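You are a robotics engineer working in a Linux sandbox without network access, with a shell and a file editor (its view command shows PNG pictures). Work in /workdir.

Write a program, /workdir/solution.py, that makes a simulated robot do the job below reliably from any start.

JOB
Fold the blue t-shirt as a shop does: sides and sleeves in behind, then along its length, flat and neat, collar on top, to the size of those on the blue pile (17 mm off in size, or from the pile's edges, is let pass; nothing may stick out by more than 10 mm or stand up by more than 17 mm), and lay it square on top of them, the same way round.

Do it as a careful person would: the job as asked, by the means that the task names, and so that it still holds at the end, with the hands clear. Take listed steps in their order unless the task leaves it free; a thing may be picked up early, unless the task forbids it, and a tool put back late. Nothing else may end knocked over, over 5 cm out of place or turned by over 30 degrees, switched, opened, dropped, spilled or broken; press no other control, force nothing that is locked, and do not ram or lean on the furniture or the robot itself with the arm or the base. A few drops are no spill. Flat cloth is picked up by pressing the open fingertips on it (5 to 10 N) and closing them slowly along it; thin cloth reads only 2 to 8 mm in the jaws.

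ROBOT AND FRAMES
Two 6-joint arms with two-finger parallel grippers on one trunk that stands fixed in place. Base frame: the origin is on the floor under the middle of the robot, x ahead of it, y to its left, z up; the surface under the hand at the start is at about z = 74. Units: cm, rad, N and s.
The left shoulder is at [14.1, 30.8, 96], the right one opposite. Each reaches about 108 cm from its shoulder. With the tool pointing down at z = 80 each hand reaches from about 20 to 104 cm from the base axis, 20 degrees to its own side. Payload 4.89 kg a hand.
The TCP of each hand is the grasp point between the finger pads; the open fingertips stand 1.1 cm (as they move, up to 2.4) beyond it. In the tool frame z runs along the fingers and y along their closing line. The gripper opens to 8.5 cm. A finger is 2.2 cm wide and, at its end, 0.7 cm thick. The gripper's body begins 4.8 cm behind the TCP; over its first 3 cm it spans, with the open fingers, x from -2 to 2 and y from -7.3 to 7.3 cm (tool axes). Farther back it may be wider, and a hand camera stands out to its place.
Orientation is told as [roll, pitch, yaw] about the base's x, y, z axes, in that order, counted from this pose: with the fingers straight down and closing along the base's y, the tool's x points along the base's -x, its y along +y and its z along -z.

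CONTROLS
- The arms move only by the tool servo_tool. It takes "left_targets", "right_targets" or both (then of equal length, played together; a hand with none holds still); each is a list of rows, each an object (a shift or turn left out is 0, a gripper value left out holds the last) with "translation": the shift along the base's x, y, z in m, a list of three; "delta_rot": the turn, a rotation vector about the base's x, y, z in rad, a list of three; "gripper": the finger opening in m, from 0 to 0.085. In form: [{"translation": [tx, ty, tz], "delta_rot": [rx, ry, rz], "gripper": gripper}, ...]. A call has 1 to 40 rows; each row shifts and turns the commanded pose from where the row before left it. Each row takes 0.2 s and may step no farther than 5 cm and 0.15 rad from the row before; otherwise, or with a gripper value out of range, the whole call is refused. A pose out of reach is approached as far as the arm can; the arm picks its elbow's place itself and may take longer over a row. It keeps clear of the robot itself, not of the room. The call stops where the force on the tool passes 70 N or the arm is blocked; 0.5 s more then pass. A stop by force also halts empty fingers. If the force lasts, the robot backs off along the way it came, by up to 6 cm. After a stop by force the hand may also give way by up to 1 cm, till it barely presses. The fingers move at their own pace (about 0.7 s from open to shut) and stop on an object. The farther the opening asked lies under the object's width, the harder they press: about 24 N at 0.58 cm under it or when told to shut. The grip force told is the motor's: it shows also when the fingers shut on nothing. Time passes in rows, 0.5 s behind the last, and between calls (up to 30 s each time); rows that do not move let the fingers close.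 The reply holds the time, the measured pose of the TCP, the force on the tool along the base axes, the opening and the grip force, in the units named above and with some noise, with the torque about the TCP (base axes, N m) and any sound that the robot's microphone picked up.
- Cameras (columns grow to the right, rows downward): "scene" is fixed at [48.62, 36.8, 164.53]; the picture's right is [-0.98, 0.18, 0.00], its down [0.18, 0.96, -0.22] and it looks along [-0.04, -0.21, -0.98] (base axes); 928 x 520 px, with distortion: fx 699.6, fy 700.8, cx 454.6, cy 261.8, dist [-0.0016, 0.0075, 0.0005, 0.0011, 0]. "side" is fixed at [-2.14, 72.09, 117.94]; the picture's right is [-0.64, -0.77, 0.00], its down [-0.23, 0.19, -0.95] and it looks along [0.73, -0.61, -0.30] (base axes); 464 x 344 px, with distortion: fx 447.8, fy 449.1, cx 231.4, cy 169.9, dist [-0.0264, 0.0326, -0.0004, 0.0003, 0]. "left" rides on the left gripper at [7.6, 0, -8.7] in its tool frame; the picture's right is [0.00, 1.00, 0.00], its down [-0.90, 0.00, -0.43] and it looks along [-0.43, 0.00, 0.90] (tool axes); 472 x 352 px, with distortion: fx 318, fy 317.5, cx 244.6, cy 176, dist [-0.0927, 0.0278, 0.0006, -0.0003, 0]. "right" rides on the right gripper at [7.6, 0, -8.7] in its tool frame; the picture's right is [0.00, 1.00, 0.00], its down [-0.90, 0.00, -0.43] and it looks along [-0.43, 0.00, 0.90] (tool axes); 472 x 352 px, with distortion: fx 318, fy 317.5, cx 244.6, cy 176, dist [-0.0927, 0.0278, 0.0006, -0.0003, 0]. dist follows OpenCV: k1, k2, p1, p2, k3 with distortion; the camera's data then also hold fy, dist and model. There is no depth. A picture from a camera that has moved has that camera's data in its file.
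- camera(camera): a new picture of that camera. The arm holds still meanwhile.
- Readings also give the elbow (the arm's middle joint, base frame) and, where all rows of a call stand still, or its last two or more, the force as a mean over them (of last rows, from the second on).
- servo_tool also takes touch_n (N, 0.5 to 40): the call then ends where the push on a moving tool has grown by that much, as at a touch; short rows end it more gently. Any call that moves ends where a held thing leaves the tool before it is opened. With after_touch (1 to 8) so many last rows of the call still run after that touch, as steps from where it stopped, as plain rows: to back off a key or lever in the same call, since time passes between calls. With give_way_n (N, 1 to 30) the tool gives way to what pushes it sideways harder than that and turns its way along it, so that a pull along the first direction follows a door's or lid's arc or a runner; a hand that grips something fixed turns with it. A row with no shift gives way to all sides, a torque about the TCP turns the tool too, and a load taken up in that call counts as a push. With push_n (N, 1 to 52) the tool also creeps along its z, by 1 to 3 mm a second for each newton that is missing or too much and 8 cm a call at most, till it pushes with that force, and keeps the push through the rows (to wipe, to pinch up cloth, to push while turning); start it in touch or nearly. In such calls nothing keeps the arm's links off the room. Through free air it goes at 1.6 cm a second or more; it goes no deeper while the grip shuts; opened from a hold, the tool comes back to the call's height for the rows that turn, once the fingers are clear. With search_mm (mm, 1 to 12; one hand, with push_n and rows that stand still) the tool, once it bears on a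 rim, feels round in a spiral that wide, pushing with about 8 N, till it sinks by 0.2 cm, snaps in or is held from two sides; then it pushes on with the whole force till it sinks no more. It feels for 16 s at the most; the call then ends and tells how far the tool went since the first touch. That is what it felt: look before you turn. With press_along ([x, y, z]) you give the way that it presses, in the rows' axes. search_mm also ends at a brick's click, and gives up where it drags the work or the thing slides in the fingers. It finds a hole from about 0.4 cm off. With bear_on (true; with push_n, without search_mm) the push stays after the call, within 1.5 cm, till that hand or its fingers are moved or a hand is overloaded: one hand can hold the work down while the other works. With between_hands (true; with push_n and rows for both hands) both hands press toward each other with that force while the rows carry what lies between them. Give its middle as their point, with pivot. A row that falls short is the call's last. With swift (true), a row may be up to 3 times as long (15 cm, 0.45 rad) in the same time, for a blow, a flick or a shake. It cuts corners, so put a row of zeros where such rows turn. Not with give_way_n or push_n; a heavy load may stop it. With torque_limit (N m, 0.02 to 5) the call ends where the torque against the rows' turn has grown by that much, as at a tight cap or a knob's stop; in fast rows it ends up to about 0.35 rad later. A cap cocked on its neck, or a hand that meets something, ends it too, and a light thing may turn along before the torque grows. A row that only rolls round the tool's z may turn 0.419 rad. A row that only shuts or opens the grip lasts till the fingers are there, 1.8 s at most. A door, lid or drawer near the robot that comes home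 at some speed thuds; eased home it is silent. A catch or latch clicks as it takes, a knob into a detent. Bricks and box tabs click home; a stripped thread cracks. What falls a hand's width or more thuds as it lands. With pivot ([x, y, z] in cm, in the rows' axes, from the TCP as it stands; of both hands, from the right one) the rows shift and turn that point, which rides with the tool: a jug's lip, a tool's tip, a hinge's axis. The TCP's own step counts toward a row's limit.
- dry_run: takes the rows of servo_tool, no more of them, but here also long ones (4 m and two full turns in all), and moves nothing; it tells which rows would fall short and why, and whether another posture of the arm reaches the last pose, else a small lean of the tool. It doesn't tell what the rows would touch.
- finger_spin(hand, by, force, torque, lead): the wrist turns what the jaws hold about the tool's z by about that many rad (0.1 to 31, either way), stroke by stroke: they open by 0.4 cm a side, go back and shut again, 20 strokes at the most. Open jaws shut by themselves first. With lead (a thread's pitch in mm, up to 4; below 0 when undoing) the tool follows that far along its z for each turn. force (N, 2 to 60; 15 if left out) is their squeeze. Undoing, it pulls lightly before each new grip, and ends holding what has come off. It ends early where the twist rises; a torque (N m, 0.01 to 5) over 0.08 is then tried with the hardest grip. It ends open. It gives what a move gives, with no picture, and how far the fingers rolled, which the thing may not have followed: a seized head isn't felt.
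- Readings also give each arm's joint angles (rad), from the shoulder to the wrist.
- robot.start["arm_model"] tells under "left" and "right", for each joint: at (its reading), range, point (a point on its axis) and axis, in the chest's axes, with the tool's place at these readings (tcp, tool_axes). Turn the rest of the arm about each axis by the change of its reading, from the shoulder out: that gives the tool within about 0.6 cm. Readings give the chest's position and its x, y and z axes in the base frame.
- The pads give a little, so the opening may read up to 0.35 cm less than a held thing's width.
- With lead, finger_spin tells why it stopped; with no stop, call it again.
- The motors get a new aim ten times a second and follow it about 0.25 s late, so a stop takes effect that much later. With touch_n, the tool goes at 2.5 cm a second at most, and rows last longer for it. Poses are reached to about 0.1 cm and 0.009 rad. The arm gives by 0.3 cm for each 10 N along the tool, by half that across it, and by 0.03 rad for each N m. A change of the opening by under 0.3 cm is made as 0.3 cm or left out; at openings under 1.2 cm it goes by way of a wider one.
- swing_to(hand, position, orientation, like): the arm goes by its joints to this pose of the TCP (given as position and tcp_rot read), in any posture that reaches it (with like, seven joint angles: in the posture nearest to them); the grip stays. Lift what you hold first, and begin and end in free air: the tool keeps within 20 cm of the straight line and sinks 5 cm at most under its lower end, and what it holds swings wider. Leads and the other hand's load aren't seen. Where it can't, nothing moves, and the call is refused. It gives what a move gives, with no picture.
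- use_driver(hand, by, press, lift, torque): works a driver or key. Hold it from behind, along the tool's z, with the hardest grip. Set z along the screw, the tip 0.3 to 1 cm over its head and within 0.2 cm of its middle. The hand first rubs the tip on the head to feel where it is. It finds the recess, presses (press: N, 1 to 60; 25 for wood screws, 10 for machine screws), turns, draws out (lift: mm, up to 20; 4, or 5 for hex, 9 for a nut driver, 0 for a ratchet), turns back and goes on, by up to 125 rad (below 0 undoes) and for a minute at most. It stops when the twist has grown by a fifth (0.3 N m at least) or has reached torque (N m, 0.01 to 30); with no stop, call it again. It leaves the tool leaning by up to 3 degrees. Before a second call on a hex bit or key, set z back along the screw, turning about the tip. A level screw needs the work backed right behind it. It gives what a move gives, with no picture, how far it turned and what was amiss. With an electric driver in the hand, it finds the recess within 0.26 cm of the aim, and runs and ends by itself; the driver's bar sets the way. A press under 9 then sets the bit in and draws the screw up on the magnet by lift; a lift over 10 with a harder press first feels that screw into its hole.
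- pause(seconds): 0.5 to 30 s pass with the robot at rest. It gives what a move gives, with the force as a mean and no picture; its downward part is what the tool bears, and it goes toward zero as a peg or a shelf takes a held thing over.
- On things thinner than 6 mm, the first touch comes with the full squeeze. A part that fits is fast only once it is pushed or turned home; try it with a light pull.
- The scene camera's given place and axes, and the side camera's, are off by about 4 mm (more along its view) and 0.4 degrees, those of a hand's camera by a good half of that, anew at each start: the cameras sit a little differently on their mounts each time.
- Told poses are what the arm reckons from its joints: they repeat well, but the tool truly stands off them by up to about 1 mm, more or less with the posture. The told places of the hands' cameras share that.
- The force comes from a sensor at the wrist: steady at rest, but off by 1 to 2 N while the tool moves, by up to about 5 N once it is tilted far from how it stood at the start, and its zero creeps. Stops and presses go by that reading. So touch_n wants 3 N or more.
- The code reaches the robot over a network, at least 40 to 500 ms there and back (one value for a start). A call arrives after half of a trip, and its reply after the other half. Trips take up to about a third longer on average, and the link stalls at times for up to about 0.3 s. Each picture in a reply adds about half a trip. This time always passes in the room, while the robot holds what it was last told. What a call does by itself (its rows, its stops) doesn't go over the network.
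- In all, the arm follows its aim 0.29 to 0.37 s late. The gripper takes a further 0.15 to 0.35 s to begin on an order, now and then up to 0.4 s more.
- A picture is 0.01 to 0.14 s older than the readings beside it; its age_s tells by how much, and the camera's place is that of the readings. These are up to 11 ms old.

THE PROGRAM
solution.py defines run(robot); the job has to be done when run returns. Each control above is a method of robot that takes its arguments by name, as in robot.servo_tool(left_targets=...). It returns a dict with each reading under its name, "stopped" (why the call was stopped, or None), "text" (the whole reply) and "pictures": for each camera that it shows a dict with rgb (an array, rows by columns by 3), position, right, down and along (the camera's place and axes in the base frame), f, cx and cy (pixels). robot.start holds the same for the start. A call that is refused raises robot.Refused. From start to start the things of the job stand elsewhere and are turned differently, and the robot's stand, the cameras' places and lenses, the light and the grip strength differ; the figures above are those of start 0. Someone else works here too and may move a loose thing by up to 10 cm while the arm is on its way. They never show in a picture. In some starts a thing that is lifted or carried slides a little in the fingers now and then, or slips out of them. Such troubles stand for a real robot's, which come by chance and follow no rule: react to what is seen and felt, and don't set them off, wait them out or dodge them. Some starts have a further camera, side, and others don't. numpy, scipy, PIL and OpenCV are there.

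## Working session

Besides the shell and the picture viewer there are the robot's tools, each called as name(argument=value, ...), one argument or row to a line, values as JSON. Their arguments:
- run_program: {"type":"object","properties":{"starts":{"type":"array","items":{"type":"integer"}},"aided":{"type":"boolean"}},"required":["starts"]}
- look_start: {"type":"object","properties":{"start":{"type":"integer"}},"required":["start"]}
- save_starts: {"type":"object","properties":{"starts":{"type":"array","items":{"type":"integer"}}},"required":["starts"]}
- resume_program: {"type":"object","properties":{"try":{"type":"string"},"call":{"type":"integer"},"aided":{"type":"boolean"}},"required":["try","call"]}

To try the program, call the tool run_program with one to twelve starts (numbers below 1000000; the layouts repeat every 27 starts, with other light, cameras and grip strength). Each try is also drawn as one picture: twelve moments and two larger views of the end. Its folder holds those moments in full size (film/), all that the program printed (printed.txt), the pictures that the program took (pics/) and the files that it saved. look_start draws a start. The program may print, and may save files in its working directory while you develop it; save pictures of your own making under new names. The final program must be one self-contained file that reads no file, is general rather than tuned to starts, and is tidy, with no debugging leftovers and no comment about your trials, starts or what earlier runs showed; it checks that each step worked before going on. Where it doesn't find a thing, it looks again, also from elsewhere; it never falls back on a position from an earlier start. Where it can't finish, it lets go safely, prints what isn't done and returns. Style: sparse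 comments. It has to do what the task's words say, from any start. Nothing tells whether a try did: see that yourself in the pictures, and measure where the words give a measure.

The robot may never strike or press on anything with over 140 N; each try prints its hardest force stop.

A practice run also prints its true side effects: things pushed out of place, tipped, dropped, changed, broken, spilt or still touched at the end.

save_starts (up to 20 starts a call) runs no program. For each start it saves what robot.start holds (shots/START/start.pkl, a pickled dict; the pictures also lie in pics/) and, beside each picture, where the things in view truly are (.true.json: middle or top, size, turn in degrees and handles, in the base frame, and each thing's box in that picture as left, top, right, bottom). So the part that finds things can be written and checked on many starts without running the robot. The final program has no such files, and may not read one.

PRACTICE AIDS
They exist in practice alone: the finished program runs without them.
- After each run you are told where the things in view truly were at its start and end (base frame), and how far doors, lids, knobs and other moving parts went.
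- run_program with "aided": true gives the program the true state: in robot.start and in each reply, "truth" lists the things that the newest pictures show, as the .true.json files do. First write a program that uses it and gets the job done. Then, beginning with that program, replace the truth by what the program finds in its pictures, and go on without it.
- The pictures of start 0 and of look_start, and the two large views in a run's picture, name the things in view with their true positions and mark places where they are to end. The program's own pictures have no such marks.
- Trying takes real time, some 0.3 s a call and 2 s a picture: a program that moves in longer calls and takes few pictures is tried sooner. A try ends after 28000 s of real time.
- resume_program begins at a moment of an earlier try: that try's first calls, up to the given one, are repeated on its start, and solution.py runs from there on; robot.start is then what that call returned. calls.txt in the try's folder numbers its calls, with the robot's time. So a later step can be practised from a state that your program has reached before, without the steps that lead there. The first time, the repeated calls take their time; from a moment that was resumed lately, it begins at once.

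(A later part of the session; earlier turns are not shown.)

```bash
cd /workdir; sed -n 278,352p src/c_job.py; cat src/a_rig.py
```

```text
                if cost >= best[0] or abs(yaw + turned - rig.arm[hand].swing(p, DOWN)) > 2.8:
                    break
                p, R = rig.reaching(hand, p, spin(UP, yaw + turned) @ DOWN)
                if rig.balls(hand, (p, R)) is None:
                    break
                cost += np.arccos(min(-R[2, 2], 1)) / len(path) + 4 * abs(R[2, 1])
                way.append((p, R))
            if len(way) == len(path) + 2 and cost < best[0] and rig.spares_other(hand, way):
                best = cost, hand, way
        _, hand, way = best
        if way is None:
            raise Trouble("the shirt can't be slid to its place")
        log("slide", hand, best[0], box.middle, np.array(path[-1]), turn)  #D
        p, R = way[0]
        rig.travel({hand: (at(p, TABLE + thick + 2), R), OTHER[hand]: rig.park(hand, way)}, grip=OPEN)
        rig.move({hand: [(at(p, TABLE + 0.5), R)]}, speed=0.4, touch_n=3)
        z = rig.pose(hand)[0][2]
        rig.move({hand: [(at(q, z), S) for q, S in way[1:-1] + way[-2:]]}, speed=3.0, push_n=4.0, press_along=[0, 0, -1])
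        p, R = rig.pose(hand)
        rig.move({hand: [(p + 9 * UP, R)]})
        self.seen_at = np.array(path[-1])

    # Spreading

    def hang_and_lay(self, way, by_hem):
        """Lifts the shirt with both hands, draws it taut and lays it down with a sweep along way * x."""
        rig = self.rig
        held = {h: rig.pose(h) for h in HANDS}
        line = (held["left"][0] - held["right"][0])[:2]
        yaws = {h: np.clip(wrap(yaw_of(R) + np.pi / 2 - bearing(line)), -2.2, 2.2) for h, (_, R) in held.items()}
        near, y = self.spot
        length, widest = (SHIRT_LENGTH - 3.5, HEM_WIDTH + 0.4) if by_hem else (SHIRT_LENGTH - 4.5, 48)
        end = near + (2 if way < 0 else length + 4)
        begin, top = end - way * (length + 9), TABLE + length + 5
        dip = by_hem and way < 0

        def both(x, z, span, lean=0.0):
            keys = {}
            for h in HANDS:
                for back in np.arange(0, 30):
                    p = np.array([x + back * np.sign(60 - x), y + SIDE[h] * span / 2, z])
                    keys[h] = rig.reaching(h, p, pointing([lean, 0, -1], yaws[h]))
                    if rig.balls(h, keys[h]) is not None:
                        break
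            if abs(keys["left"][0][0] - keys["right"][0][0]) > 0.5:
                return both(max((key[0][0] for key in keys.values()), key=lambda k: abs(k - x)), z, span, lean)
            return keys

        def follow(*keys, speed=4.4, **options):
            self.carry({h: [key[h] for key in keys] for h in HANDS}, speed, **options)

        x = np.clip(near + 18 if dip else begin, 50, 78)
        follow({h: rig.reaching(h, p + 14 * UP, R) for h, (p, R) in held.items()}, both(x, top, norm(line)), speed=4.8)
        follow({h: (at([p[0], y + SIDE[h] * widest / 2], p[2]), R) for h in HANDS for p, R in [rig.pose(h)]}, speed=0.35, touch_n=3.5)
        span = norm(rig.pose("left")[0] - rig.pose("right")[0]) - 0.8
        log("span", span, way, by_hem)  #D
        keys = [both(x + 4, top - 5, span), both(begin - 2, top - 25, span, -0.1)] if dip else []
        follow(*keys, both(begin, top, span), both(begin + way * 4, top - 5, span),
               both(begin + way * (0.55 * length + 4), top - 5 - length / 2, span, -way * 0.2),
               both(end - way * 4, TABLE + 5, span, -way * 0.5), both(end, TABLE + 3, span, -way * 0.5))
        if dip:
            keys = [both(end + way * d, TABLE + z, span) for d, z in ((-1.2, 3.2), (3, 3.2), (4, 9))]
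            self.release({h: [key[h] for key in keys] for h in HANDS})
        else:
            rig.servo({h: [nudge(0, gripper=0.035), nudge(0), nudge(0)] for h in HANDS})
            rig.move({h: [key] for h, key in both(end + way * 3, TABLE + 9, span, -way * 0.5).items()})
        self.trail = -way * AHEAD

    def lay_by(self, patch, spots, by_hem=False):
        """Lays the shirt anew by two spots (place, way inward), front down if that shows; tells whether it did."""
        ways = self.rig.choose([pinch_job(xy, inward, 4.0) for xy, inward in spots])
        if ways is None:
            self.shove(patch)
        if ways is None or not self.grasp(ways, 4.0, patch):
            return False
"""Spreads a crumpled t-shirt, folds it as a shop does and lays it on the pile. Lengths are in cm."""
import itertools

import cv2
import numpy as np
from scipy import ndimage as ndi
from scipy.spatial.transform import Rotation as Rot

HANDS = ("left", "right")
SIDE = {"left": 1, "right": -1}
OTHER = {"left": "right", "right": "left"}
TABLE = 74.0
FREE_DEPTH = 68.0
OPEN = 8.5
UP = np.array([0.0, 0.0, 1.0])
AHEAD = np.array([1.0, 0.0])
DOWN = np.diag([-1.0, 1.0, -1.0])
CAMERA_AT = np.array([7.6, 0.0, -8.7])
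CAMERA_AXES = np.array([[0, -0.902, -0.431], [1, 0, 0], [0, -0.431, 0.902]])


class Trouble(Exception):
    pass


def norm(v):
    return np.linalg.norm(v, axis=-1)


def unit(v):
    v = np.asarray(v, float)
    return v / (norm(v) + 1e-12)


def perp(v):
    return np.array([-v[1], v[0]])


def heading(angle):
    return np.array([np.cos(angle), np.sin(angle)])


def bearing(v):
    return np.arctan2(v[1], v[0])


def wrap(angle):
    return (angle + np.pi) % (2 * np.pi) - np.pi


def at(xy, z):
    return np.array([xy[0], xy[1], z], float)


def cross(a, b):
    return np.array([a[1] * b[2] - a[2] * b[1], a[2] * b[0] - a[0] * b[2], a[0] * b[1] - a[1] * b[0]])


def spin(axis, angle):
    return cv2.Rodrigues(unit(axis) * angle)[0]


def turn_between(R, S):
    return Rot.from_matrix(S @ R.T).as_rotvec()


def pointing(along, yaw=0.0):
    """The tool turned by yaw about the vertical, then leant the shortest way to point along."""
    along = unit(along)
    return spin(cross(-UP, along), np.arccos(np.clip(-along[2], -1, 1))) @ spin(UP, yaw) @ DOWN


def yaw_of(R):
    return bearing((DOWN @ pointing(R[:, 2]).T @ R)[:, 1]) - np.pi / 2


def tip_length(opening):
    return np.sqrt(5.75 ** 2 - (opening / 2 - 0.55) ** 2) - 3.3


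def tip_pose(tip, R, opening=0.0):
    """The pose that sets the point between the fingertips on tip."""
    return tip - tip_length(opening) * R[:, 2], R


def footing(xy, R, opening=0.0):
    """The pose in which the fingertips stand on the table on either side of xy."""
    return tip_pose(at(xy, TABLE + 1.1 * abs(R[2, 0]) + (opening / 2 + 0.7) * abs(R[2, 1])), R, opening)


def nudge(by, **more):
    """A row that shifts the tool; it is never quite still, since a row that only works the fingers takes long."""
    return {"translation": (by / 100 + 1e-5 * UP).tolist(), **more}


class Box:
    """A rectangle seen from above; u runs across it to the left, v along it toward the collar."""

    def __init__(self, middle, along, width=0.0, length=0.0, top=TABLE):
        self.middle, self.along, self.across = np.asarray(middle, float), unit(along), perp(unit(along))
        self.width, self.length, self.top = width, length, top

    def local(self, xy):
        return (xy - self.middle) @ np.array([self.across, self.along]).T

    def place(self, u, v):
        return self.middle + u * self.across + v * self.along

    def corners(self, margin=0.0):
        return np.array([self.place(u * (self.width / 2 + margin), v * (self.length / 2 + margin))
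                         for u, v in ((1, 1), (1, -1), (-1, -1), (-1, 1))])

    def distance(self, points):
        outside = np.column_stack([abs(self.local(points[:, :2])), points[:, 2]])
        return norm(np.maximum(outside - [self.width / 2, self.length / 2, self.top], 0))


class Arm:
    """Closed-form model of one arm with its elbow up, for reach and clearance."""

    BALLS = ((7.0, 8), (5.0, 8), (5.5, 3), (5.0, 3), (4.8, 5), (2.4, 3), (2.8, 2), (1.6, 2))
    RADII = np.concatenate([np.full(n, radius) for radius, n in BALLS])
    ROD = np.concatenate([np.full(n, i) for i, (_, n) in enumerate(BALLS)])
    SHARE = np.concatenate([np.linspace(0, 1, n) for _, n in BALLS])[:, None]
    HAND = np.array([[0, -3.8, -5.8], [0, 3.8, -5.8], [5, 0, -11], [8.3, 0, -10.3], [0, -1.5, 0], [0, 1.5, 0]])

    def __init__(self, hand, start):
        model = start["arm_model"][hand]
        point = np.array(model["point"]) + start["chest position"]
        across = unit(model["axis"][1])
        self.base = point[0]
        self.upper, self.fore = norm(cross(point[3] - point[1], across)), norm(cross(point[4] - point[3], across))
        self.offset = (point[5] - point[0]) @ across
        self.link = abs((point[6] - point[5]) @ unit(model["axis"][5]))
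        self.tool = abs((np.array(model["tcp"]) + start["chest position"] - point[5]) @ unit(model["axis"][6]))

    def swing(self, p, R):
        d = (p - self.tool * R[:, 2] - self.base)[:2]
        return bearing(d) - np.arcsin(self.offset / max(norm(d), 28))

    def yaw(self, p, R):
        """The tool's yaw, counted so that it doesn't pass the last joint's stop."""
        swing = self.swing(p, R)
        return swing + wrap(yaw_of(R) - swing)

    def balls(self, p, R):
        """Balls (x, y, z, radius) that fill the arm at this pose, or None if it is out of reach."""
        wrist = p - self.tool * R[:, 2]
        out = at(heading(self.swing(p, R)), 0)
        across = cross(UP, out)
        link = cross(R[:, 2], across)
        if norm((wrist - self.base)[:2]) < 28 or norm(link) < 0.4 or R[:, 0] @ unit(link) > 0.98:
            return None
        bend, inner = wrist - self.link * unit(link), self.offset * across
        fore = bend - inner
        run, rise = (fore - self.base) @ out, (fore - self.base)[2]
        span = np.hypot(run, rise)
        if not 20 < span < self.upper + self.fore - 1.0:
            return None
        lift = np.arctan2(rise, run) + np.arccos(
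            (self.upper ** 2 + span ** 2 - self.fore ** 2) / (2 * self.upper * span))
        elbow = self.base + self.upper * (out * np.cos(lift) + UP * np.sin(lift))
        rods = np.vstack([self.base + inner, elbow + inner, elbow, fore, fore, bend, bend, wrist + 2 * unit(link),
                          wrist - 2 * R[:, 2], p - 9 * R[:, 2], p + self.HAND @ R.T]).reshape(-1, 2, 3)[self.ROD]
        return np.column_stack([rods[:, 0] + self.SHARE * (rods[:, 1] - rods[:, 0]), self.RADII])


def gap(a, b):
    return (norm(a[:, None, :3] - b[None, :, :3]) - a[:, None, 3] - b[None, :, 3]).min()


class Rig:
    """Moves the two arms along ways, which are lists of poses (position, rotation)."""

    def __init__(self, robot):
        self.robot = robot
        self.last = robot.start
        self.arm = {hand: Arm(hand, robot.start) for hand in HANDS}
        self.wall = np.inf
        self.pile = None

    def pose(self, hand):
        R = Rot.from_euler("xyz", self.last[hand + "_tcp_rot"]).as_matrix() @ DOWN
        return np.array(self.last[hand + "_position"], float), R

    def push(self, hand):
        return self.last[hand + "_contact_force"][2]

    def opening(self, hand):
        return self.last[hand + "_opening"]

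    def holds(self, hand, least=0.015):
        return least < self.opening(hand) < 2.5

    def picture(self, hand):
        return self.robot.camera(camera=hand)["pictures"][hand]

    def servo(self, rows, **options):
        try:
            self.last = self.robot.servo_tool(**{hand + "_targets": r for hand, r in rows.items()}, **options)
        except self.robot.Refused as refusal:
            raise Trouble(f"a move was refused: {refusal}") from refusal

    def balls(self, hand, pose):
        """The arm's balls at a pose that it reaches without touching table, wall or pile, else None."""
        b = self.arm[hand].balls(*pose)
        if b is None or (b[:, 0] + b[:, 3]).max() > self.wall or (b[8:-2, 2] - b[8:-2, 3]).min() < TABLE + 0.5:
            return None
        return b if self.pile is None or (self.pile.distance(b) - b[:, 3]).min() > 0.5 else None

    def reaching(self, hand, p, R):
        """The pose at p, leant from R just as far as the arm needs to get there."""
        axis = cross(at(p - self.arm[hand].base, 0), UP)
        for lean in sorted(np.arange(-20, 28) * 0.04, key=abs):
            pose = p, spin(axis, lean) @ R
            if self.balls(hand, pose) is not None:
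                return pose
        return p, R

    def steps(self, ways, speed):
        """Cuts the ways into steps of one row each, the hands in time with each other."""
        steps = {hand: [self.pose(hand)] for hand in ways}
        for i in range(max(map(len, ways.values()))):
            legs = {hand: (steps[hand][-1], way[min(i, len(way) - 1)]) for hand, way in ways.items()}
            yaws = {hand: [self.arm[hand].yaw(*pose) for pose in leg] for hand, leg in legs.items()}
            n = np.ceil(max(max(norm(q - p) / speed, np.hypot(np.ptp(yaws[hand]), norm(S[:, 2] - R[:, 2])) / 0.135, 0.1)
                            for hand, ((p, R), (q, S)) in legs.items()))
            for share in np.arange(1, n + 1) / n:
                aims = {hand: self.reaching(hand, p + share * (q - p), pointing(
                    R[:, 2] + share * (S[:, 2] - R[:, 2]), np.interp(share, (0, 1), yaws[hand])))
                    for hand, ((p, R), (q, S)) in legs.items()}
                turns = {hand: turn_between(steps[hand][-1][1], S) for hand, (_, S) in aims.items()}
                parts = int(max(map(norm, turns.values())) / 0.148) + 1
                for hand, turn in turns.items():
                    p, R = steps[hand][-1]
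                    steps[hand] += [(p + k * (aims[hand][0] - p), spin(turn, k * norm(turn)) @ R)
                                    for k in np.arange(1, parts + 1) / parts]
        return steps

    def follow(self, steps, grip=None, **options):
        """Plays the steps and tells whether the hands got to their ends."""
        rows = {hand: [{"translation": ((q - p) / 100).tolist(), "delta_rot": turn_between(R, S).tolist()}
                       for (p, R), (q, S) in zip(way, way[1:])] for hand, way in steps.items()}
        if grip is not None:
            for hand in rows:
                rows[hand][0]["gripper"] = grip / 100
        for i in range(0, max(map(len, rows.values())), 40):
            self.servo({hand: r[i:i + 40] for hand, r in rows.items()}, **options)
            ends = {hand: way[min(i + 40, len(way) - 1)][0] for hand, way in steps.items()}
            if self.last["stopped"] or any(norm((self.pose(hand)[0] - p) * [1, 1, 0.5]) > 1.5 for hand, p in ends.items()):
                return False
        return True

    def move(self, ways, speed=4.8, **options):
        return self.follow(self.steps(ways, speed), **options)

    def clearance(self, steps):
        least = np.inf
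        for poses in zip(*steps.values()):
            balls = [self.balls(hand, pose) for hand, pose in zip(steps, poses)]
            least = min(least, -1.0 if any(b is None for b in balls) else gap(*balls))
        return least

    def home(self, hand, y=0.0):
        """A pose well to the hand's own side of y."""
        return np.array([42.0, SIDE[hand] * np.clip(SIDE[hand] * y + 48, 42, 100), TABLE + 38]), DOWN

    def park(self, hand, way):
        """Where the other hand waits while this one goes that way."""
        other = OTHER[hand]
        return self.home(other, SIDE[other] * max(SIDE[other] * p[1] for p, _ in way))

    def spares_other(self, hand, way):
        idle = self.arm[OTHER[hand]].balls(*self.park(hand, way))
        return all(gap(idle, self.arm[hand].balls(*pose)) > 1 for pose in way)

    def travel(self, goals, grip=None):
        """Takes empty hands to these poses, over all that is on the table and past each other."""
        def over(poses):
            return {hand: (at(p, max(p[2], TABLE + 14.5)), R) for hand, (p, R) in poses.items()}

        def differ(a, b):
            return any(norm(a[hand][0] - b[hand][0]) > 0.3 or norm(a[hand][1] - b[hand][1]).max() > 0.03 for hand in a)

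        for _ in range(3):
            now = {hand: self.pose(hand) for hand in HANDS}
            first, last = over(now), over({**now, **goals})
            homes = {hand: self.home(hand) for hand in HANDS}
            detours = [[], [{**first, "left": last["left"]}], [{**first, "right": last["right"]}], [homes]]
            best = -np.inf, None
            for detour in detours:
                stops = [now, first, *detour, last, {**last, **goals}]
                stops = [b for a, b in zip(stops, stops[1:]) if differ(a, b)] or stops[-1:]
                steps = self.steps({hand: [stop[hand] for stop in stops] for hand in HANDS}, 4.8)
                best = max(best, (self.clearance(steps), steps), key=lambda option: option[0])
                if best[0] > 1:
                    break
            if self.follow(best[1], grip=grip):
                return
        raise Trouble("the arms can't get to their place")

    def choose(self, jobs):
        """Shares one or two jobs, each a list of (cost, way), between the hands: the cheapest ways that are free."""
        def free(hand, job):
            found = []
            for cost, way in sorted(job, key=lambda option: option[0]):
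                balls = list(itertools.takewhile(lambda b: b is not None, (self.balls(hand, pose) for pose in way)))
                if len(balls) == len(way) and (len(jobs) > 1 or self.spares_other(hand, way)):
                    found.append((cost - 0.004 * SIDE[hand] * way[0][0][1], way, balls))
                if len(found) == (1 if len(jobs) == 1 else 20):
                    break
            return found

        options = [(sum(o[0] for o in combo), order, combo) for order in itertools.permutations(HANDS, len(jobs))
                   for combo in itertools.product(*map(free, order, jobs))]
        best = np.inf, None
        for cost, order, combo in sorted(options, key=lambda option: option[0]):
            if cost >= best[0]:
                break
            room = min(map(gap, combo[0][2], combo[1][2])) if len(combo) == 2 else np.inf
            cost += 0.3 * max(4.5 - room, 0)
            if room > 1 and cost < best[0]:
                best = cost, {hand: o[1] for hand, o in zip(order, combo)}
        return best[1]
```

```bash
cd /workdir; cat src/b_sight.py; cat src/view.py; cat tmp/a1.py tmp/a3.py tmp/a4.py
```

```text
def project(pic, points):
    d = np.asarray(points, float) - pic["position"]
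    depth = d @ np.asarray(pic["along"])
    x, y = (d @ np.asarray(pic[axis]) / np.maximum(depth, 1e-3) for axis in ("right", "down"))
    k1, k2, p1, p2, k3 = pic.get("dist", np.zeros(5))
    r2 = np.minimum(x * x + y * y, 1.5)
    radial = 1 + r2 * (k1 + r2 * (k2 + r2 * k3))
    u = pic["f"] * (x * radial + 2 * p1 * x * y + p2 * (r2 + 2 * x * x)) + pic["cx"]
    v = pic.get("fy", pic["f"]) * (y * radial + p1 * (r2 + 2 * y * y) + 2 * p2 * x * y) + pic["cy"]
    return np.where((depth > 1)[..., None], np.stack([u, v], -1), -1e4)


def camera_pose(eye, target, ahead=AHEAD):
    """The tool's pose that sets its camera at eye, looking at target, with ahead toward the fingers."""
    along = unit(target - eye)
    right = unit(cross(at(ahead, 0), along))
    R = Rot.from_matrix(np.column_stack([right, cross(along, right), along]) @ CAMERA_AXES.T).as_matrix()
    return eye - R @ CAMERA_AT, R


def finger_blocks(pose, opening):
    p, R = pose
    y, z = opening / 2 - 0.15, tip_length(opening) + 0.15
    spans = (((-1.25, 1.25), (y, y + 1.2), (z - 4.3, z)), ((-1.2, 1.2), (y, y + 2.1), (z - 5.9, z - 2.2)),
             ((-1.7, 1.7), (y, y + 3.5), (z - 6.3, z - 4.1)))
    return [p + np.array(list(itertools.product(*span))) * [1, side, 1] @ R.T for span in spans for side in (-1, 1)]


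def unhidden(pic, blocks):
    """The pixels of a picture that none of the blocks (corners of convex bodies) covers."""
    free = np.full(pic["rgb"].shape[:2], 255, np.uint8)
    for corners in blocks:
        pixels = project(pic, corners)
        if abs(pixels).max() < 9000:
            cv2.fillConvexPoly(free, cv2.convexHull(pixels.astype(np.int32)), 0)
    return free


class Plan:
    """A picture redrawn as seen from straight above, on a level plane; rows run along x, columns along y."""

    def __init__(self, pic, free, middle, z, plain=None, half=45.0, cell=0.2):
        self.eye, self.z, self.cell = np.asarray(pic["position"], float), z, cell
        self.origin = np.asarray(middle[:2], float) - half
        n = int(2 * half / cell)
        self.xy = self.origin + cell * np.stack(np.mgrid[:n, :n], -1)
        u, v = project(pic, np.dstack([self.xy, np.full((n, n), z)])).astype(np.float32).transpose(2, 0, 1)
        self.rgb = cv2.remap(pic["rgb"], u, v, cv2.INTER_LINEAR, borderMode=cv2.BORDER_REPLICATE)
        self.seen = cv2.remap(free, u, v, cv2.INTER_LINEAR) > 250
        r, g, b = cv2.GaussianBlur(self.rgb.astype(np.float32), (0, 0), 0.7).transpose(2, 0, 1) + 6
        self.grey = (r + g + b) / 3
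        blueness = (b - r) / (b + r)
        if plain is None or half > 20:
            plain = np.median(blueness[self.seen & (self.grey >= np.percentile(self.grey[self.seen], 65))])
        self.plain = plain
        blueness -= plain
        self.motif = self.seen & (blueness < -0.22) & (self.grey > 50)
        blue = ndi.binary_opening(self.seen & (blueness > 0.27), iterations=2)
        around_motif = ndi.binary_dilation(self.motif, iterations=round(0.9 / cell))
        self.cloth = ndi.binary_fill_holes(blue | around_motif & ndi.binary_closing(blue, iterations=round(5 / cell)))

    def patches(self, least=90.0):
        labels, n = ndi.label(self.cloth)
        areas = np.bincount(labels.ravel()) * self.cell ** 2
        return [Patch(self, labels == i) for i in range(1, n + 1) if areas[i] > least]

    def sample(self, field, xy):
        index = (np.asarray(xy, float) - self.origin) / self.cell
        return ndi.map_coordinates(field.astype(np.float32), np.moveaxis(index, -1, 0), order=1, mode="nearest")

    def near_edge(self):
        """(certainty, x) of the table's edge on the robot's side: a step from dark floor to light top."""
        grey = np.log(self.grey)
        usable = self.seen & ~ndi.binary_dilation(self.cloth, iterations=round(3 / self.cell))
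        usable = usable[4:] & usable[:-4]
        step = np.where(usable, np.clip(grey[4:] - grey[:-4], -0.3, 0.3), 0).sum(1)
        step = ndi.uniform_filter1d(step / np.maximum(usable.sum(1), 40 / self.cell), 3)
        x = self.xy[2:-2, 0, 0]
        row = np.where((x > 17.5) & (x < 70), step, 0).argmax()
        return step[row], x[row]


class Patch:
    """One patch of cloth in a plan."""

    def __init__(self, plan, mask):
        self.plan, self.mask = plan, mask
        self.area = mask.sum() * plan.cell ** 2
        self.middle = plan.xy[mask].mean(0)
        line = max(cv2.findContours(mask.astype(np.uint8), cv2.RETR_EXTERNAL, cv2.CHAIN_APPROX_NONE)[0], key=len)
        self.outline = (plan.origin + plan.cell * line[:, 0, ::-1]).astype(np.float32)
        rim = ndi.binary_dilation(mask, iterations=3)
        self.whole = plan.seen[rim].all() and not (rim[[0, -1]].any() or rim[:, [0, -1]].any())
        motif = plan.motif & mask
        self.motif = plan.xy[motif].mean(0) if motif.sum() * plan.cell ** 2 > 8 else None
        self.squareness = self.area / np.prod(cv2.minAreaRect(self.outline)[1])

    def tips(self):
        return cv2.approxPolyDP(cv2.convexHull(self.outline), 0.4, True)[:, 0].astype(float)

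    def ends(self):
        d = norm(self.outline[:, None] - self.outline[None])
        return self.outline[list(np.unravel_index(d.argmax(), d.shape))].astype(float)

    def inward(self, tip, reach=4.0):
        inside = self.plan.xy[self.mask]
        return unit(inside[norm(inside - tip) < reach].mean(0) - tip)

    def extent(self, box, axis, sign, places):
        """How far the patch goes from the box's middle along +-u (axis 0) or +-v (1), at places on the other axis."""
        q = box.local(self.outline)
        near = abs(q[:, 1 - axis] - np.asarray(places, float)[..., None]) < 0.25
        return np.where(near, sign * q[:, axis], -50).max(-1) + self.plan.cell / 2

    def squared(self, box, rows):
        """The box moved and turned to lie midway between the patch's sides at these rows."""
        for _ in range(2):
            left, right = self.extent(box, 0, 1, rows), self.extent(box, 0, -1, rows)
            slope, shift = np.polyfit(rows, (left - right) / 2, 1)
            box = Box(box.place(shift, 0), box.along + slope * box.across, np.median(left + right))
        return box

    def box(self, toward):
        """The rectangle of a folded shirt whose collar lies about toward that way."""
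        middle, size, angle = cv2.minAreaRect(self.outline)
        turns = max(range(4), key=lambda k: heading(np.radians(angle + 90 * k)) @ toward)
        box = self.squared(Box(middle, heading(np.radians(angle + 90 * turns))), np.linspace(-0.36, 0.3, 20) * size[turns % 2])
        columns = np.linspace(-0.4, 0.4, 40) * box.width
        low, high = np.median(self.extent(box, 1, -1, columns)), self.extent(box, 1, 1, columns).max()
        return Box(box.place(0, (high - low) / 2), box.along, box.width, high + low)

    def hems(self):
        """(fit, box) of the patch's ends as wide as a hem, the squarest first; the box's middle is the hem's middle."""
        u, v = np.meshgrid(np.arange(-22, 22, 0.5), np.arange(-4, 19, 0.5))
        found = []
        for a, b in itertools.permutations(self.tips(), 2):
            box = Box((a + b) / 2, perp(b - a), norm(b - a))
            if 22 < box.width < 34 and box.local(self.middle)[1] > 7 and box.local(self.outline)[:, 1].min() > -6:
                cloth = self.plan.sample(self.mask, box.place(u[..., None], v[..., None])) > 0.5
                model = (v > 0) & (abs(u) < box.width / 2 + 0.05 * v)
                found.append(((cloth & model).sum() / (cloth | model).sum(), box))
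        found.sort(key=lambda option: -option[0])
        return [(fit, box) for i, (fit, box) in enumerate(found) if all(box.along @ b.along < 0.8 for _, b in found[:i])]

    def corner(self, box, side):
        """The patch's corner at that end of the hem."""
        q = box.local(self.outline)
        return self.outline[np.where(q[:, 1] < 8, side * q[:, 0] - q[:, 1], -99).argmax()].astype(float)

    def spread(self, hem):
        """The box of a spread shirt, with its middle on the hem and its whole length."""
        box = self.squared(hem, np.linspace(2, 21, 20))
        low = np.median(self.extent(box, 1, -1, np.linspace(-11, 11, 23)))
        return Box(box.place(0, -low), box.along, box.width, box.local(self.outline)[:, 1].max() + low)


def crossing(first, second):
    """Where the sight lines to the motif in two patches meet."""
    eyes = [patch.plan.eye for patch in (first, second)]
    rays = [at(patch.motif, patch.plan.z) - eye for patch, eye in zip((first, second), eyes)]
    share = np.linalg.lstsq(np.column_stack([rays[0], -rays[1]]), eyes[1] - eyes[0], rcond=None)[0]
    return eyes[0] + share[0] * rays[0]
import sys,glob,pickle,os
sys.path.insert(0,'/workdir/dev')
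exec(open('/workdir/src/a_rig.py').read()+open('/workdir/src/b_sight.py').read())
from sheet import sheet
def load(f):
    d=pickle.load(open(f,'rb')); pic=d['pic']; d['f']=f
    d['free']=unhidden(pic,finger_blocks(d['pose'],8.5)) if d['pose'] is not None else np.full(pic['rgb'].shape[:2],255,np.uint8)
    d['tee']=([t for t in d['truth'] or [] if t['name']=='blue t-shirt'] or [None])[0]
    d['pile']=sorted([t for t in d['truth'] or [] if t['name']!='blue t-shirt'],key=lambda t:-t['centre'][2])
    return d
def pics(run,*names,last=None):
    D=[load(f) for f in sorted(glob.glob(f'/workdir/runs/{run}/p[0-9]*.pkl'))]
    return [d for d in D if 'unmoved' not in d['by'] and any(n in d['by'] for n in names) and (last is None or last in d['by'])]
def axis_point(pic,z=74.4):
    return (pic['position']+pic['along']*(z-pic['position'][2])/pic['along'][2])[:2]
def plan_of(d,half=30,z=74.4,cell=0.2,mid=None):
    if mid is None:
        mid=axis_point(d['pic'],z)-[5,0]
        B=Plan(d['pic'],d['free'],mid,z).patches()
        if B: mid=min(B,key=lambda b:norm(b.middle-mid)).middle
    return Plan(d['pic'],d['free'],mid,z,half=half,cell=cell)
def patch_of(d,z=74.4):
    P=plan_of(d,40,z); return min(P.patches(),key=lambda b:norm(b.middle-P.xy[200,200]))
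def px(P,xy):
    i=(np.asarray(xy)[...,:2]-P.origin)/P.cell; n=P.rgb.shape[0]
    return np.round(np.stack([n-1-i[...,1],n-1-i[...,0]],-1)).astype(np.int32)
def label(d): return d['f'].split('/')[-2].replace('start','s')+' '+d['f'].split('/')[-1][1:4]+(' %.1f'%d['tee']['top_z'] if d['tee'] else '')
def draw(d,half=30,z=74.4,marks=True,mid=None,w=300):
    P=plan_of(d,half,z,2*half/w,mid)
    v=np.ascontiguousarray(P.rgb[::-1,::-1,::-1]); v=cv2.convertScaleAbs(v,alpha=190/np.percentile(v,85))
    if d['tee'] and marks:
        for c,col in zip(d['tee']['own_corners']+[d['tee']['neck']],[(0,0,255),(0,255,0),(255,0,255),(0,255,255),(255,255,255)]): cv2.circle(v,tuple(px(P,c).tolist()),2,col,-1)
    cv2.putText(v,label(d),(3,14),0,.5,(0,0,0),2)
    return v
def raw(d):
    v=np.ascontiguousarray(d['pic']['rgb'][...,::-1]); v=cv2.convertScaleAbs(v,alpha=190/np.percentile(v,85)); cv2.putText(v,label(d),(3,14),0,.5,(0,255,255),2); return v
def grid(rows,w,out='/workdir/tmp/s.png'):
    n=max(map(len,rows)); blank=np.zeros_like(rows[0][0])
    sheet([x for r in rows for x in r+[blank]*(n-len(r))],out=out,w=w,cols=n,gain=1)
exec(open('/workdir/src/stereo.py').read())
def heat(z,score,base,txt='',lo=0,hi=4.5,w=240,mask=None):
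    v=cv2.applyColorMap(np.uint8(np.clip((z-base-lo)/(hi-lo),0,1)*255),cv2.COLORMAP_TURBO); v[score<0.12]//=3
    if mask is not None: v[~mask]//=3
    v=cv2.resize(v,(w,w),interpolation=cv2.INTER_NEAREST); cv2.putText(v,txt,(3,14),0,.45,(255,255,255),1); return v
def allpics(run):
    return [load(f) for f in sorted(glob.glob(f'/workdir/runs/{run}/p[0-9]*.pkl'))]
def stage_pics(run):
    D=allpics(run); plain=[d for d in D if not d.get('tag') and 'unmoved' not in d['by']]
    by=lambda n:[d for d in plain if n in d['by'] and 'measure_pile' not in d['by']]
    return D,by
def relief_of(D,tag,n=-1):
    V=[d for d in D if d.get('tag')==tag]
    if not V: return None
    groups=[[V[0]]]
    for d in V[1:]:
        if int(d['f'][-7:-4])-int(groups[-1][-1]['f'][-7:-4])>3: groups.append([])
        groups[-1].append(d)
    V=groups[n]; f=V[0]['f'][:-4]+'.rel'
    if os.path.exists(f): return pickle.load(open(f,'rb'))
    base=80.2 if tag in ('check','smooth') else 74.0
    d=V[0]; P=plan_of(d,30,base+1.5); p=min(P.patches(),key=lambda b:norm(b.middle-P.xy[150,150]))
    if p.motif is not None: b=p.box(p.middle-p.motif)
    else: b=Box(axis_point(d['pic'],76)-[3.7,0],AHEAD)
    size=b.width,b.length; b.width=b.length=23
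    u,v,z,sc=relief([(x['pic'],x['free']) for x in V],b,np.arange(base-1.5,base+6.5,.1),cell=.15,window=.45)
    pts=np.dstack([b.place(u[...,None],v[...,None]),z]); uv=project(d['pic'],pts).astype(np.float32)
    rgb=cv2.remap(d['pic']['rgb'],uv[...,0],uv[...,1],cv2.INTER_LINEAR)
    eye=P.eye; flat=eye[:2]+(pts[...,:2]-eye[:2])*((P.z-eye[2])/(z-eye[2]))[...,None]
    m=(P.sample(ndi.binary_erosion(p.mask,iterations=2),flat)>.5)&(z>base+.2)
    R=dict(u=u,v=v,z=z-base,sc=sc,m=m,rgb=rgb,top=d['tee']['top_z']-base if d['tee'] else 0,box=b,size=size,d=d['f'])
    pickle.dump({k:x for k,x in R.items() if k!='box'},open(f,'wb')); return R
def heat_of(R,w=240):
    if R is None: return np.zeros((w,w,3),np.uint8)
    z=R['z'][R['m']]
    return heat(R['z'],R['sc'],0,'med %.1f p99 %.1f T %.1f'%(np.median(z),np.percentile(z,99),R['top']),w=w,mask=R['m'])
import sys; sys.path.insert(0,'/workdir/src')
from view import *
run=sys.argv[1]; S=list(map(int,sys.argv[2:])); rows=[]; w=200
for s in S:
    D,by=stage_pics(f'{run}_start{s}'); z=np.zeros((w,w,3),np.uint8)
    T=lambda tag:[d for d in D if d.get('tag')==tag]
    row=[draw(by('spread')[-1],27,w=w),draw(by('fold_sides')[-1],23,w=w,marks=False) if by('fold_sides') else z,heat_of(relief_of(D,'fold_sides'),w)]
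    for tag,zz in (('line_up',75.5),('check',81.7),('smooth',81.7)):
        row+=[draw(T(tag)[-5:][0],15,zz,w=w,marks=False) if T(tag) else z,heat_of(relief_of(D,tag),w)]
    rows.append(row)
for k in range(0,len(rows),6): grid(rows[k:k+6],w,f'/workdir/tmp/s{k//6+1}.png')
import sys; sys.path.insert(0,'/workdir/src')
from view import *
run=sys.argv[1]; S=list(map(int,sys.argv[2:])); rows=[]; w=200
for s in S:
    D,by=stage_pics(f'{run}_start{s}')
    rows.append([draw(d,31,w=w) for d in by('spread')][:9])
for k in range(0,len(rows),6): grid(rows[k:k+6],w,f'/workdir/tmp/s{k//6+1}.png')
import sys; sys.path.insert(0,'/workdir/src')
from view import *
run=sys.argv[1]; S=list(map(int,sys.argv[2:])); rows=[]; w=380
def crop(d,flip=True):
    v=raw(d); m=((v[...,0].astype(int)-v[...,2])>50); m=ndi.binary_opening(m,iterations=2); l,n=ndi.label(m)
    k=np.bincount(l.ravel())[1:].argmax()+1; ys,xs=np.nonzero(l==k); c=np.array([(xs.min()+xs.max())/2,(ys.min()+ys.max())/2]); h=max(np.ptp(xs),np.ptp(ys))*.55
    s=w/(2*h)*(-1 if flip else 1); M=np.array([[s,0,w/2-s*c[0]],[0,s,w/2-s*c[1]]])
    v=cv2.warpAffine(v,M,(w,w),flags=cv2.INTER_CUBIC); v=cv2.convertScaleAbs(v,alpha=170/np.median(v[w//3:2*w//3,w//3:2*w//3,0])); cv2.putText(v,label(d),(3,14),0,.5,(0,255,255),2); return v
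def upside(d): return d['pic']['down'][2]>0
for s in S:
    D=allpics(f'{run}_start{s}'); T=lambda t:[d for d in D if d.get('tag')==t]
    rows.append([draw(T('line_up')[-3],14,75.5,w=w,marks=False),draw(T('check')[-5] if len(T('check'))>4 else T('check')[0],14,81.7,w=w,marks=False)]+[crop(d,upside(d)) for d in T('side')[-3:]])
grid(rows,w,'/workdir/tmp/s1.png')
```

```bash
cd /workdir; for s in 38 40 52 110 31 49 53 36 33 42 35 50; do echo "=== $s"; grep -E "layout|again|trouble|strip|package|on pile|right stroke|touch at" runs/019_start$s/log.txt | cut -c1-170; done
```

```text
=== 38
[  19] layout 11 {}
[1643] strip [65.46, 2.12] 2.68 17.23 43.61
[1832] package [51.1, 1.69] -179.38 18.4 23.12 [2.19, -2.93] 0.9 0.52
[1965] package [48.73, 18.2] -19.76 18.35 23.12 [1.76, -2.97] 0.89 0.69
[2063] package [44.61, 47.67] -15.5 18.3 23.19 [1.86, -3.12] 0.88 0.78
[2206] on pile [0.36, 0.5] 2.55 18.99 22.5 [0.72, 0.65] 1.72
[2267] touch at 1.39 1.4
[2292] on pile [0.86, 0.43] 1.98 19.75 22.58 [3.21, -2.56] 2.13
[2309] right stroke 0
[2334] touch at 1.29 1.0
[2368] on pile [0.68, 0.51] 2.01 19.75 22.92 [2.84, -2.61] 1.98
[2387] right stroke 1
[2407] touch at 1.31 1.0
[2428] on pile [0.66, 0.46] 1.7 19.75 23.04 [2.81, -2.74] 1.93
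=== 40
[  23] layout 13 {}
[ 766] trouble the shirt slipped from the fingers or the arm was stopped
[1712] strip [74.33, -8.23] 4.54 18.47 43.85
[1877] package [59.98, -8.99] -175.87 19.66 23.69 [0.94, -3.6] 0.91 0.05
[2015] package [59.89, 3.0] -25.65 19.12 23.27 [0.72, -3.38] 0.91 0.04
[2086] package [61.04, 8.35] -22.12 19.1 23.19 [0.72, -3.29] 0.92 0.11
[2240] on pile [0.25, 0.37] -0.41 19.91 23.08 [0.67, 0.22] 1.52
[2295] touch at 1.4 2.3
[2324] on pile [0.75, 0.29] -0.52 20.58 22.99 [1.98, -3.1] 2.2
[2345] right stroke 1
[2384] touch at 1.34 2.1
[2414] on pile [0.65, 0.07] -0.92 20.61 22.86 [1.83, -3.45] 2.08
[2434] right stroke 2
[2453] touch at 1.31 1.9
[2475] on pile [0.65, 0.11] -1.31 20.68 22.84 [1.86, -3.4] 2.07
=== 52
[  19] layout 25 {}
[1041] strip [55.78, 1.85] 5.57 17.79 42.37
[1285] package [40.67, 0.3] -174.01 17.73 23.43 [0.67, -2.68] 0.92 0.59
[1455] package [40.25, 16.68] -37.69 17.76 23.47 [0.07, -2.91] 0.92 0.51
[1577] package [36.88, 49.61] -26.52 17.91 23.54 [0.08, -2.92] 0.92 0.46
[1807] on pile [-0.52, 0.43] 0.93 19.45 23.45 [-0.44, 0.59] 1.17
[1890] touch at 1.86 2.2
[1925] on pile [-0.33, 0.3] 2.29 19.25 23.41 [0.11, -2.38] 1.24
[1940] right stroke 0
[1973] touch at 1.39 3.0
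[2007] on pile [-0.55, 0.35] 1.92 19.66 23.52 [-0.4, -2.48] 1.26
[2021] right stroke 1
[2042] touch at 1.34 3.0
[2076] on pile [-0.66, 0.11] 0.41 19.72 23.56 [-0.53, -2.95] 1.44
=== 110
[  29] layout 2 {}
[1171] strip [78.71, 0.31] 2.29 17.63 43.17
[1359] package [64.85, -0.39] -175.57 17.98 22.29 [0.61, -3.73] 0.92 0.37
[1551] package [79.11, 6.92] -2.47 17.83 22.64 [0.62, -3.77] 0.93 0.19
[1664] package [92.63, 13.66] 4.59 17.88 22.48 [0.59, -3.62] 0.93 0.23
[1882] on pile [0.16, 0.12] 1.02 18.76 22.54 [0.63, 0.45] 1.11
[1937] touch at 1.37 1.2
[1967] on pile [0.59, 0.16] 0.21 19.5 22.55 [1.81, -3.16] 1.71
[1984] right stroke 2
[2016] touch at 1.34 1.8
[2045] on pile [0.58, 0.16] 0.59 19.46 22.56 [1.81, -3.0] 1.73
[2064] right stroke 0
[2085] touch at 1.33 1.3
[2110] on pile [0.53, 0.22] 0.77 19.42 22.76 [1.6, -2.97] 1.68
=== 31
[  21] layout 4 {'DRAG.offset': 0.8, 'DRAG.slant': 0.08, 'DRAG.lean': 0.2}
[1213] strip [62.63, 2.91] 3.96 18.45 43.39
[1430] package [47.99, 1.96] -176.54 18.25 22.75 [0.62, -2.64] 0.91 0.42
[1621] package [57.63, 15.07] -10.06 18.07 22.61 [0.34, -2.72] 0.92 0.38
[1723] package [64.05, 21.73] -1.76 18.02 22.79 [0.49, -2.72] 0.92 0.43
[1926] on pile [-0.22, 0.1] 0.42 19.2 22.01 [0.2, 0.51] 1.55
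[1991] touch at 1.42 1.5
[2031] on pile [0.34, 0.22] 0.83 20.1 22.64 [1.23, -2.41] 1.95
[2049] right stroke 2
[2084] touch at 1.43 2.1
[2118] on pile [0.36, 0.32] 0.93 20.1 22.45 [1.16, -2.21] 1.95
[2135] right stroke 0
[2160] touch at 1.39 2.4
[2189] on pile [0.04, 0.15] 1.39 20.31 22.48 [0.57, -2.23] 1.95
=== 49
[  18] layout 22 {'DRAG.offset': 0.8, 'DRAG.slant': 0.08, 'DRAG.lean': 0.2}
[1128] strip [50.92, 3.48] 5.02 17.89 43.44
[1354] package [35.07, 1.54] 177.74 18.42 21.69 [0.45, -1.13] 0.9 0.34
[1513] package [42.61, 15.96] -24.3 18.42 23.46 [0.24, -2.05] 0.92 0.38
[1619] package [52.8, 36.38] -21.4 18.51 23.51 [0.27, -2.11] 0.92 0.37
[1824] on pile [0.27, 0.35] 4.43 19.05 22.23 [0.69, 0.76] 1.6
[1891] touch at 1.35 0.8
[1926] on pile [0.68, 0.36] 3.82 19.54 22.47 [1.31, -1.59] 2.04
[1942] right stroke 2
[1970] touch at 1.3 1.3
[1993] on pile [0.65, 0.44] 3.55 19.56 22.57 [1.32, -1.49] 2.04
[2009] right stroke 0
[2034] touch at 1.31 0.8
[2061] on pile [0.4, 0.55] 3.67 19.7 22.67 [0.88, -1.41] 1.97
=== 53
[  25] layout 26 {'DRAG.offset': 0.8, 'DRAG.slant': 0.08, 'DRAG.lean': 0.2}
[1218] strip [68.31, 0.4] 5.04 17.9 43.66
[1419] package [54.52, -0.71] -174.02 18.41 22.42 [0.28, -3.62] 0.92 0.38
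[1594] package [62.76, 11.99] -11.72 18.16 22.4 [0.04, -3.7] 0.92 0.53
[1684] package [64.96, 16.55] -8.98 18.22 22.35 [0.11, -3.65] 0.92 0.48
[1933] on pile [-0.21, 0.33] 4.01 19.22 21.95 [0.09, 0.56] 1.32
[1995] touch at 1.36 1.1
[2028] on pile [0.16, 0.47] 3.98 19.83 21.99 [0.76, -3.16] 1.54
[2044] right stroke 2
[2072] touch at 1.35 0.7
[2105] on pile [0.15, 0.49] 3.98 19.82 21.96 [0.69, -2.97] 1.54
[2121] right stroke 0
[2138] touch at 1.33 0.2
[2160] on pile [-0.01, 0.39] 4.29 19.91 22.13 [0.29, -3.0] 1.56
=== 36
[  20] layout 9 {'DRAG.offset': 0.8, 'DRAG.slant': 0.08, 'DRAG.lean': 0.2}
[1320] again: the shirt slipped from the fingers or the arm was stopped
[1928] strip [56.06, 1.95] 3.96 17.74 43.36
[2096] package [42.19, 1.06] -175.96 18.07 22.43 [0.75, -3.59] 0.93 0.26
[2210] package [42.99, 17.99] -21.99 17.71 22.58 [-0.58, -4.09] 0.92 0.18
[2292] package [42.91, 59.0] -3.54 17.84 22.55 [-0.4, -4.14] 0.93 0.18
[2449] on pile [-0.18, 0.04] -1.75 19.57 22.72 [-0.09, 0.2] 1.3
[2521] touch at 1.4 1.9
[2548] on pile [-0.09, -0.04] -2.28 19.39 22.53 [0.28, -3.82] 1.27
[2565] right stroke 2
[2580] touch at 1.39 1.5
[2601] on pile [-0.1, 0.13] -1.92 19.39 22.52 [0.27, -3.52] 1.25
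[2619] right stroke 0
[2637] touch at 1.35 1.3
[2662] on pile [-0.23, 0.1] -1.82 19.58 22.58 [-0.11, -3.59] 1.33
=== 33
[  20] layout 6 {'DRAG.offset': -0.4, 'DRAG.turn': 0.04}
[1042] strip [64.47, -4.67] 4.13 18.15 43.01
[1276] package [50.22, -5.75] -174.84 18.9 22.83 [-0.17, -3.16] 0.93 0.06
[1446] package [50.43, 3.87] -24.88 18.41 22.81 [-0.22, -3.09] 0.93 0.25
[1535] package [50.63, 9.33] -18.24 18.41 22.99 [-0.24, -3.14] 0.92 0.28
[1744] on pile [-0.09, 0.84] 4.45 19.72 22.58 [0.2, 0.82] 1.71
[1813] touch at 1.46 2.2
[1848] on pile [0.24, 0.82] 3.98 20.57 22.63 [0.32, -2.4] 2.01
[1864] right stroke 1
[1885] touch at 1.32 0.7
[1910] on pile [0.23, 0.81] 3.79 20.45 22.67 [0.25, -2.54] 1.96
[1925] right stroke 2
[1942] touch at 1.35 0.7
[1965] on pile [0.26, 0.82] 3.69 20.4 22.66 [0.28, -2.47] 1.99
=== 42
[  24] layout 15 {'DRAG.offset': -0.4, 'DRAG.turn': 0.04}
[1865] strip [74.04, -16.73] 4.49 18.37 42.53
[1865] again: the hands can't reach the fold
[2687] trouble the shirt slipped from the fingers or the arm was stopped
=== 35
[  19] layout 8 {'DRAG.offset': -0.4, 'DRAG.turn': 0.04}
[1071] strip [60.0, -0.2] 1.94 18.32 43.54
[1314] package [45.65, -0.73] -177.78 18.62 23.11 [-0.7, -2.52] 0.93 0.39
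[1507] package [46.76, 14.97] -12.47 18.68 23.45 [-0.66, -2.77] 0.91 0.43
[1632] package [48.76, 51.37] 1.77 18.82 23.36 [-0.65, -2.79] 0.92 0.36
[1720] package [48.76, 51.32] -0.66 18.8 23.49 [-0.65, -2.8] 0.93 0.25
[1934] on pile [0.3, 0.52] 6.76 19.4 22.79 [0.37, 0.92] 2.19
[2000] touch at 1.29 0.8
[2028] on pile [0.54, 0.38] 6.87 19.97 22.71 [0.35, -2.16] 2.42
[2045] right stroke 2
[2070] touch at 1.35 1.1
[2101] on pile [0.55, 0.55] 6.71 19.93 22.79 [0.36, -2.07] 2.42
[2119] right stroke 0
[2137] touch at 1.31 1.0
[2160] on pile [0.43, 0.43] 6.58 19.73 23.02 [-0.16, -2.15] 2.41
=== 50
[  20] layout 23 {'DRAG.offset': -0.4, 'DRAG.turn': 0.04}
[1158] strip [67.98, 1.33] 0.62 17.4 42.98
[1387] package [53.11, 1.36] -178.73 17.81 22.89 [1.29, -2.88] 0.92 0.34
[1565] package [61.8, 15.19] 28.41 17.87 22.89 [1.23, -2.8] 0.91 0.56
[1671] package [75.18, 32.43] 28.19 17.92 22.77 [1.31, -2.65] 0.91 0.59
[1915] on pile [-0.03, 0.43] 5.56 18.8 22.45 [0.24, 0.34] 1.85
[1988] touch at 1.7 2.9
[2023] on pile [0.26, 0.37] 6.83 19.64 22.48 [1.9, -2.4] 2.36
[2038] right stroke 1
[2079] touch at 1.4 3.5
[2115] on pile [0.17, 0.25] 6.45 19.5 22.62 [1.69, -2.86] 2.22
[2131] right stroke 2
[2157] touch at 1.47 2.8
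[2185] on pile [0.2, 0.35] 6.65 19.46 22.63 [1.68, -2.68] 2.29
```

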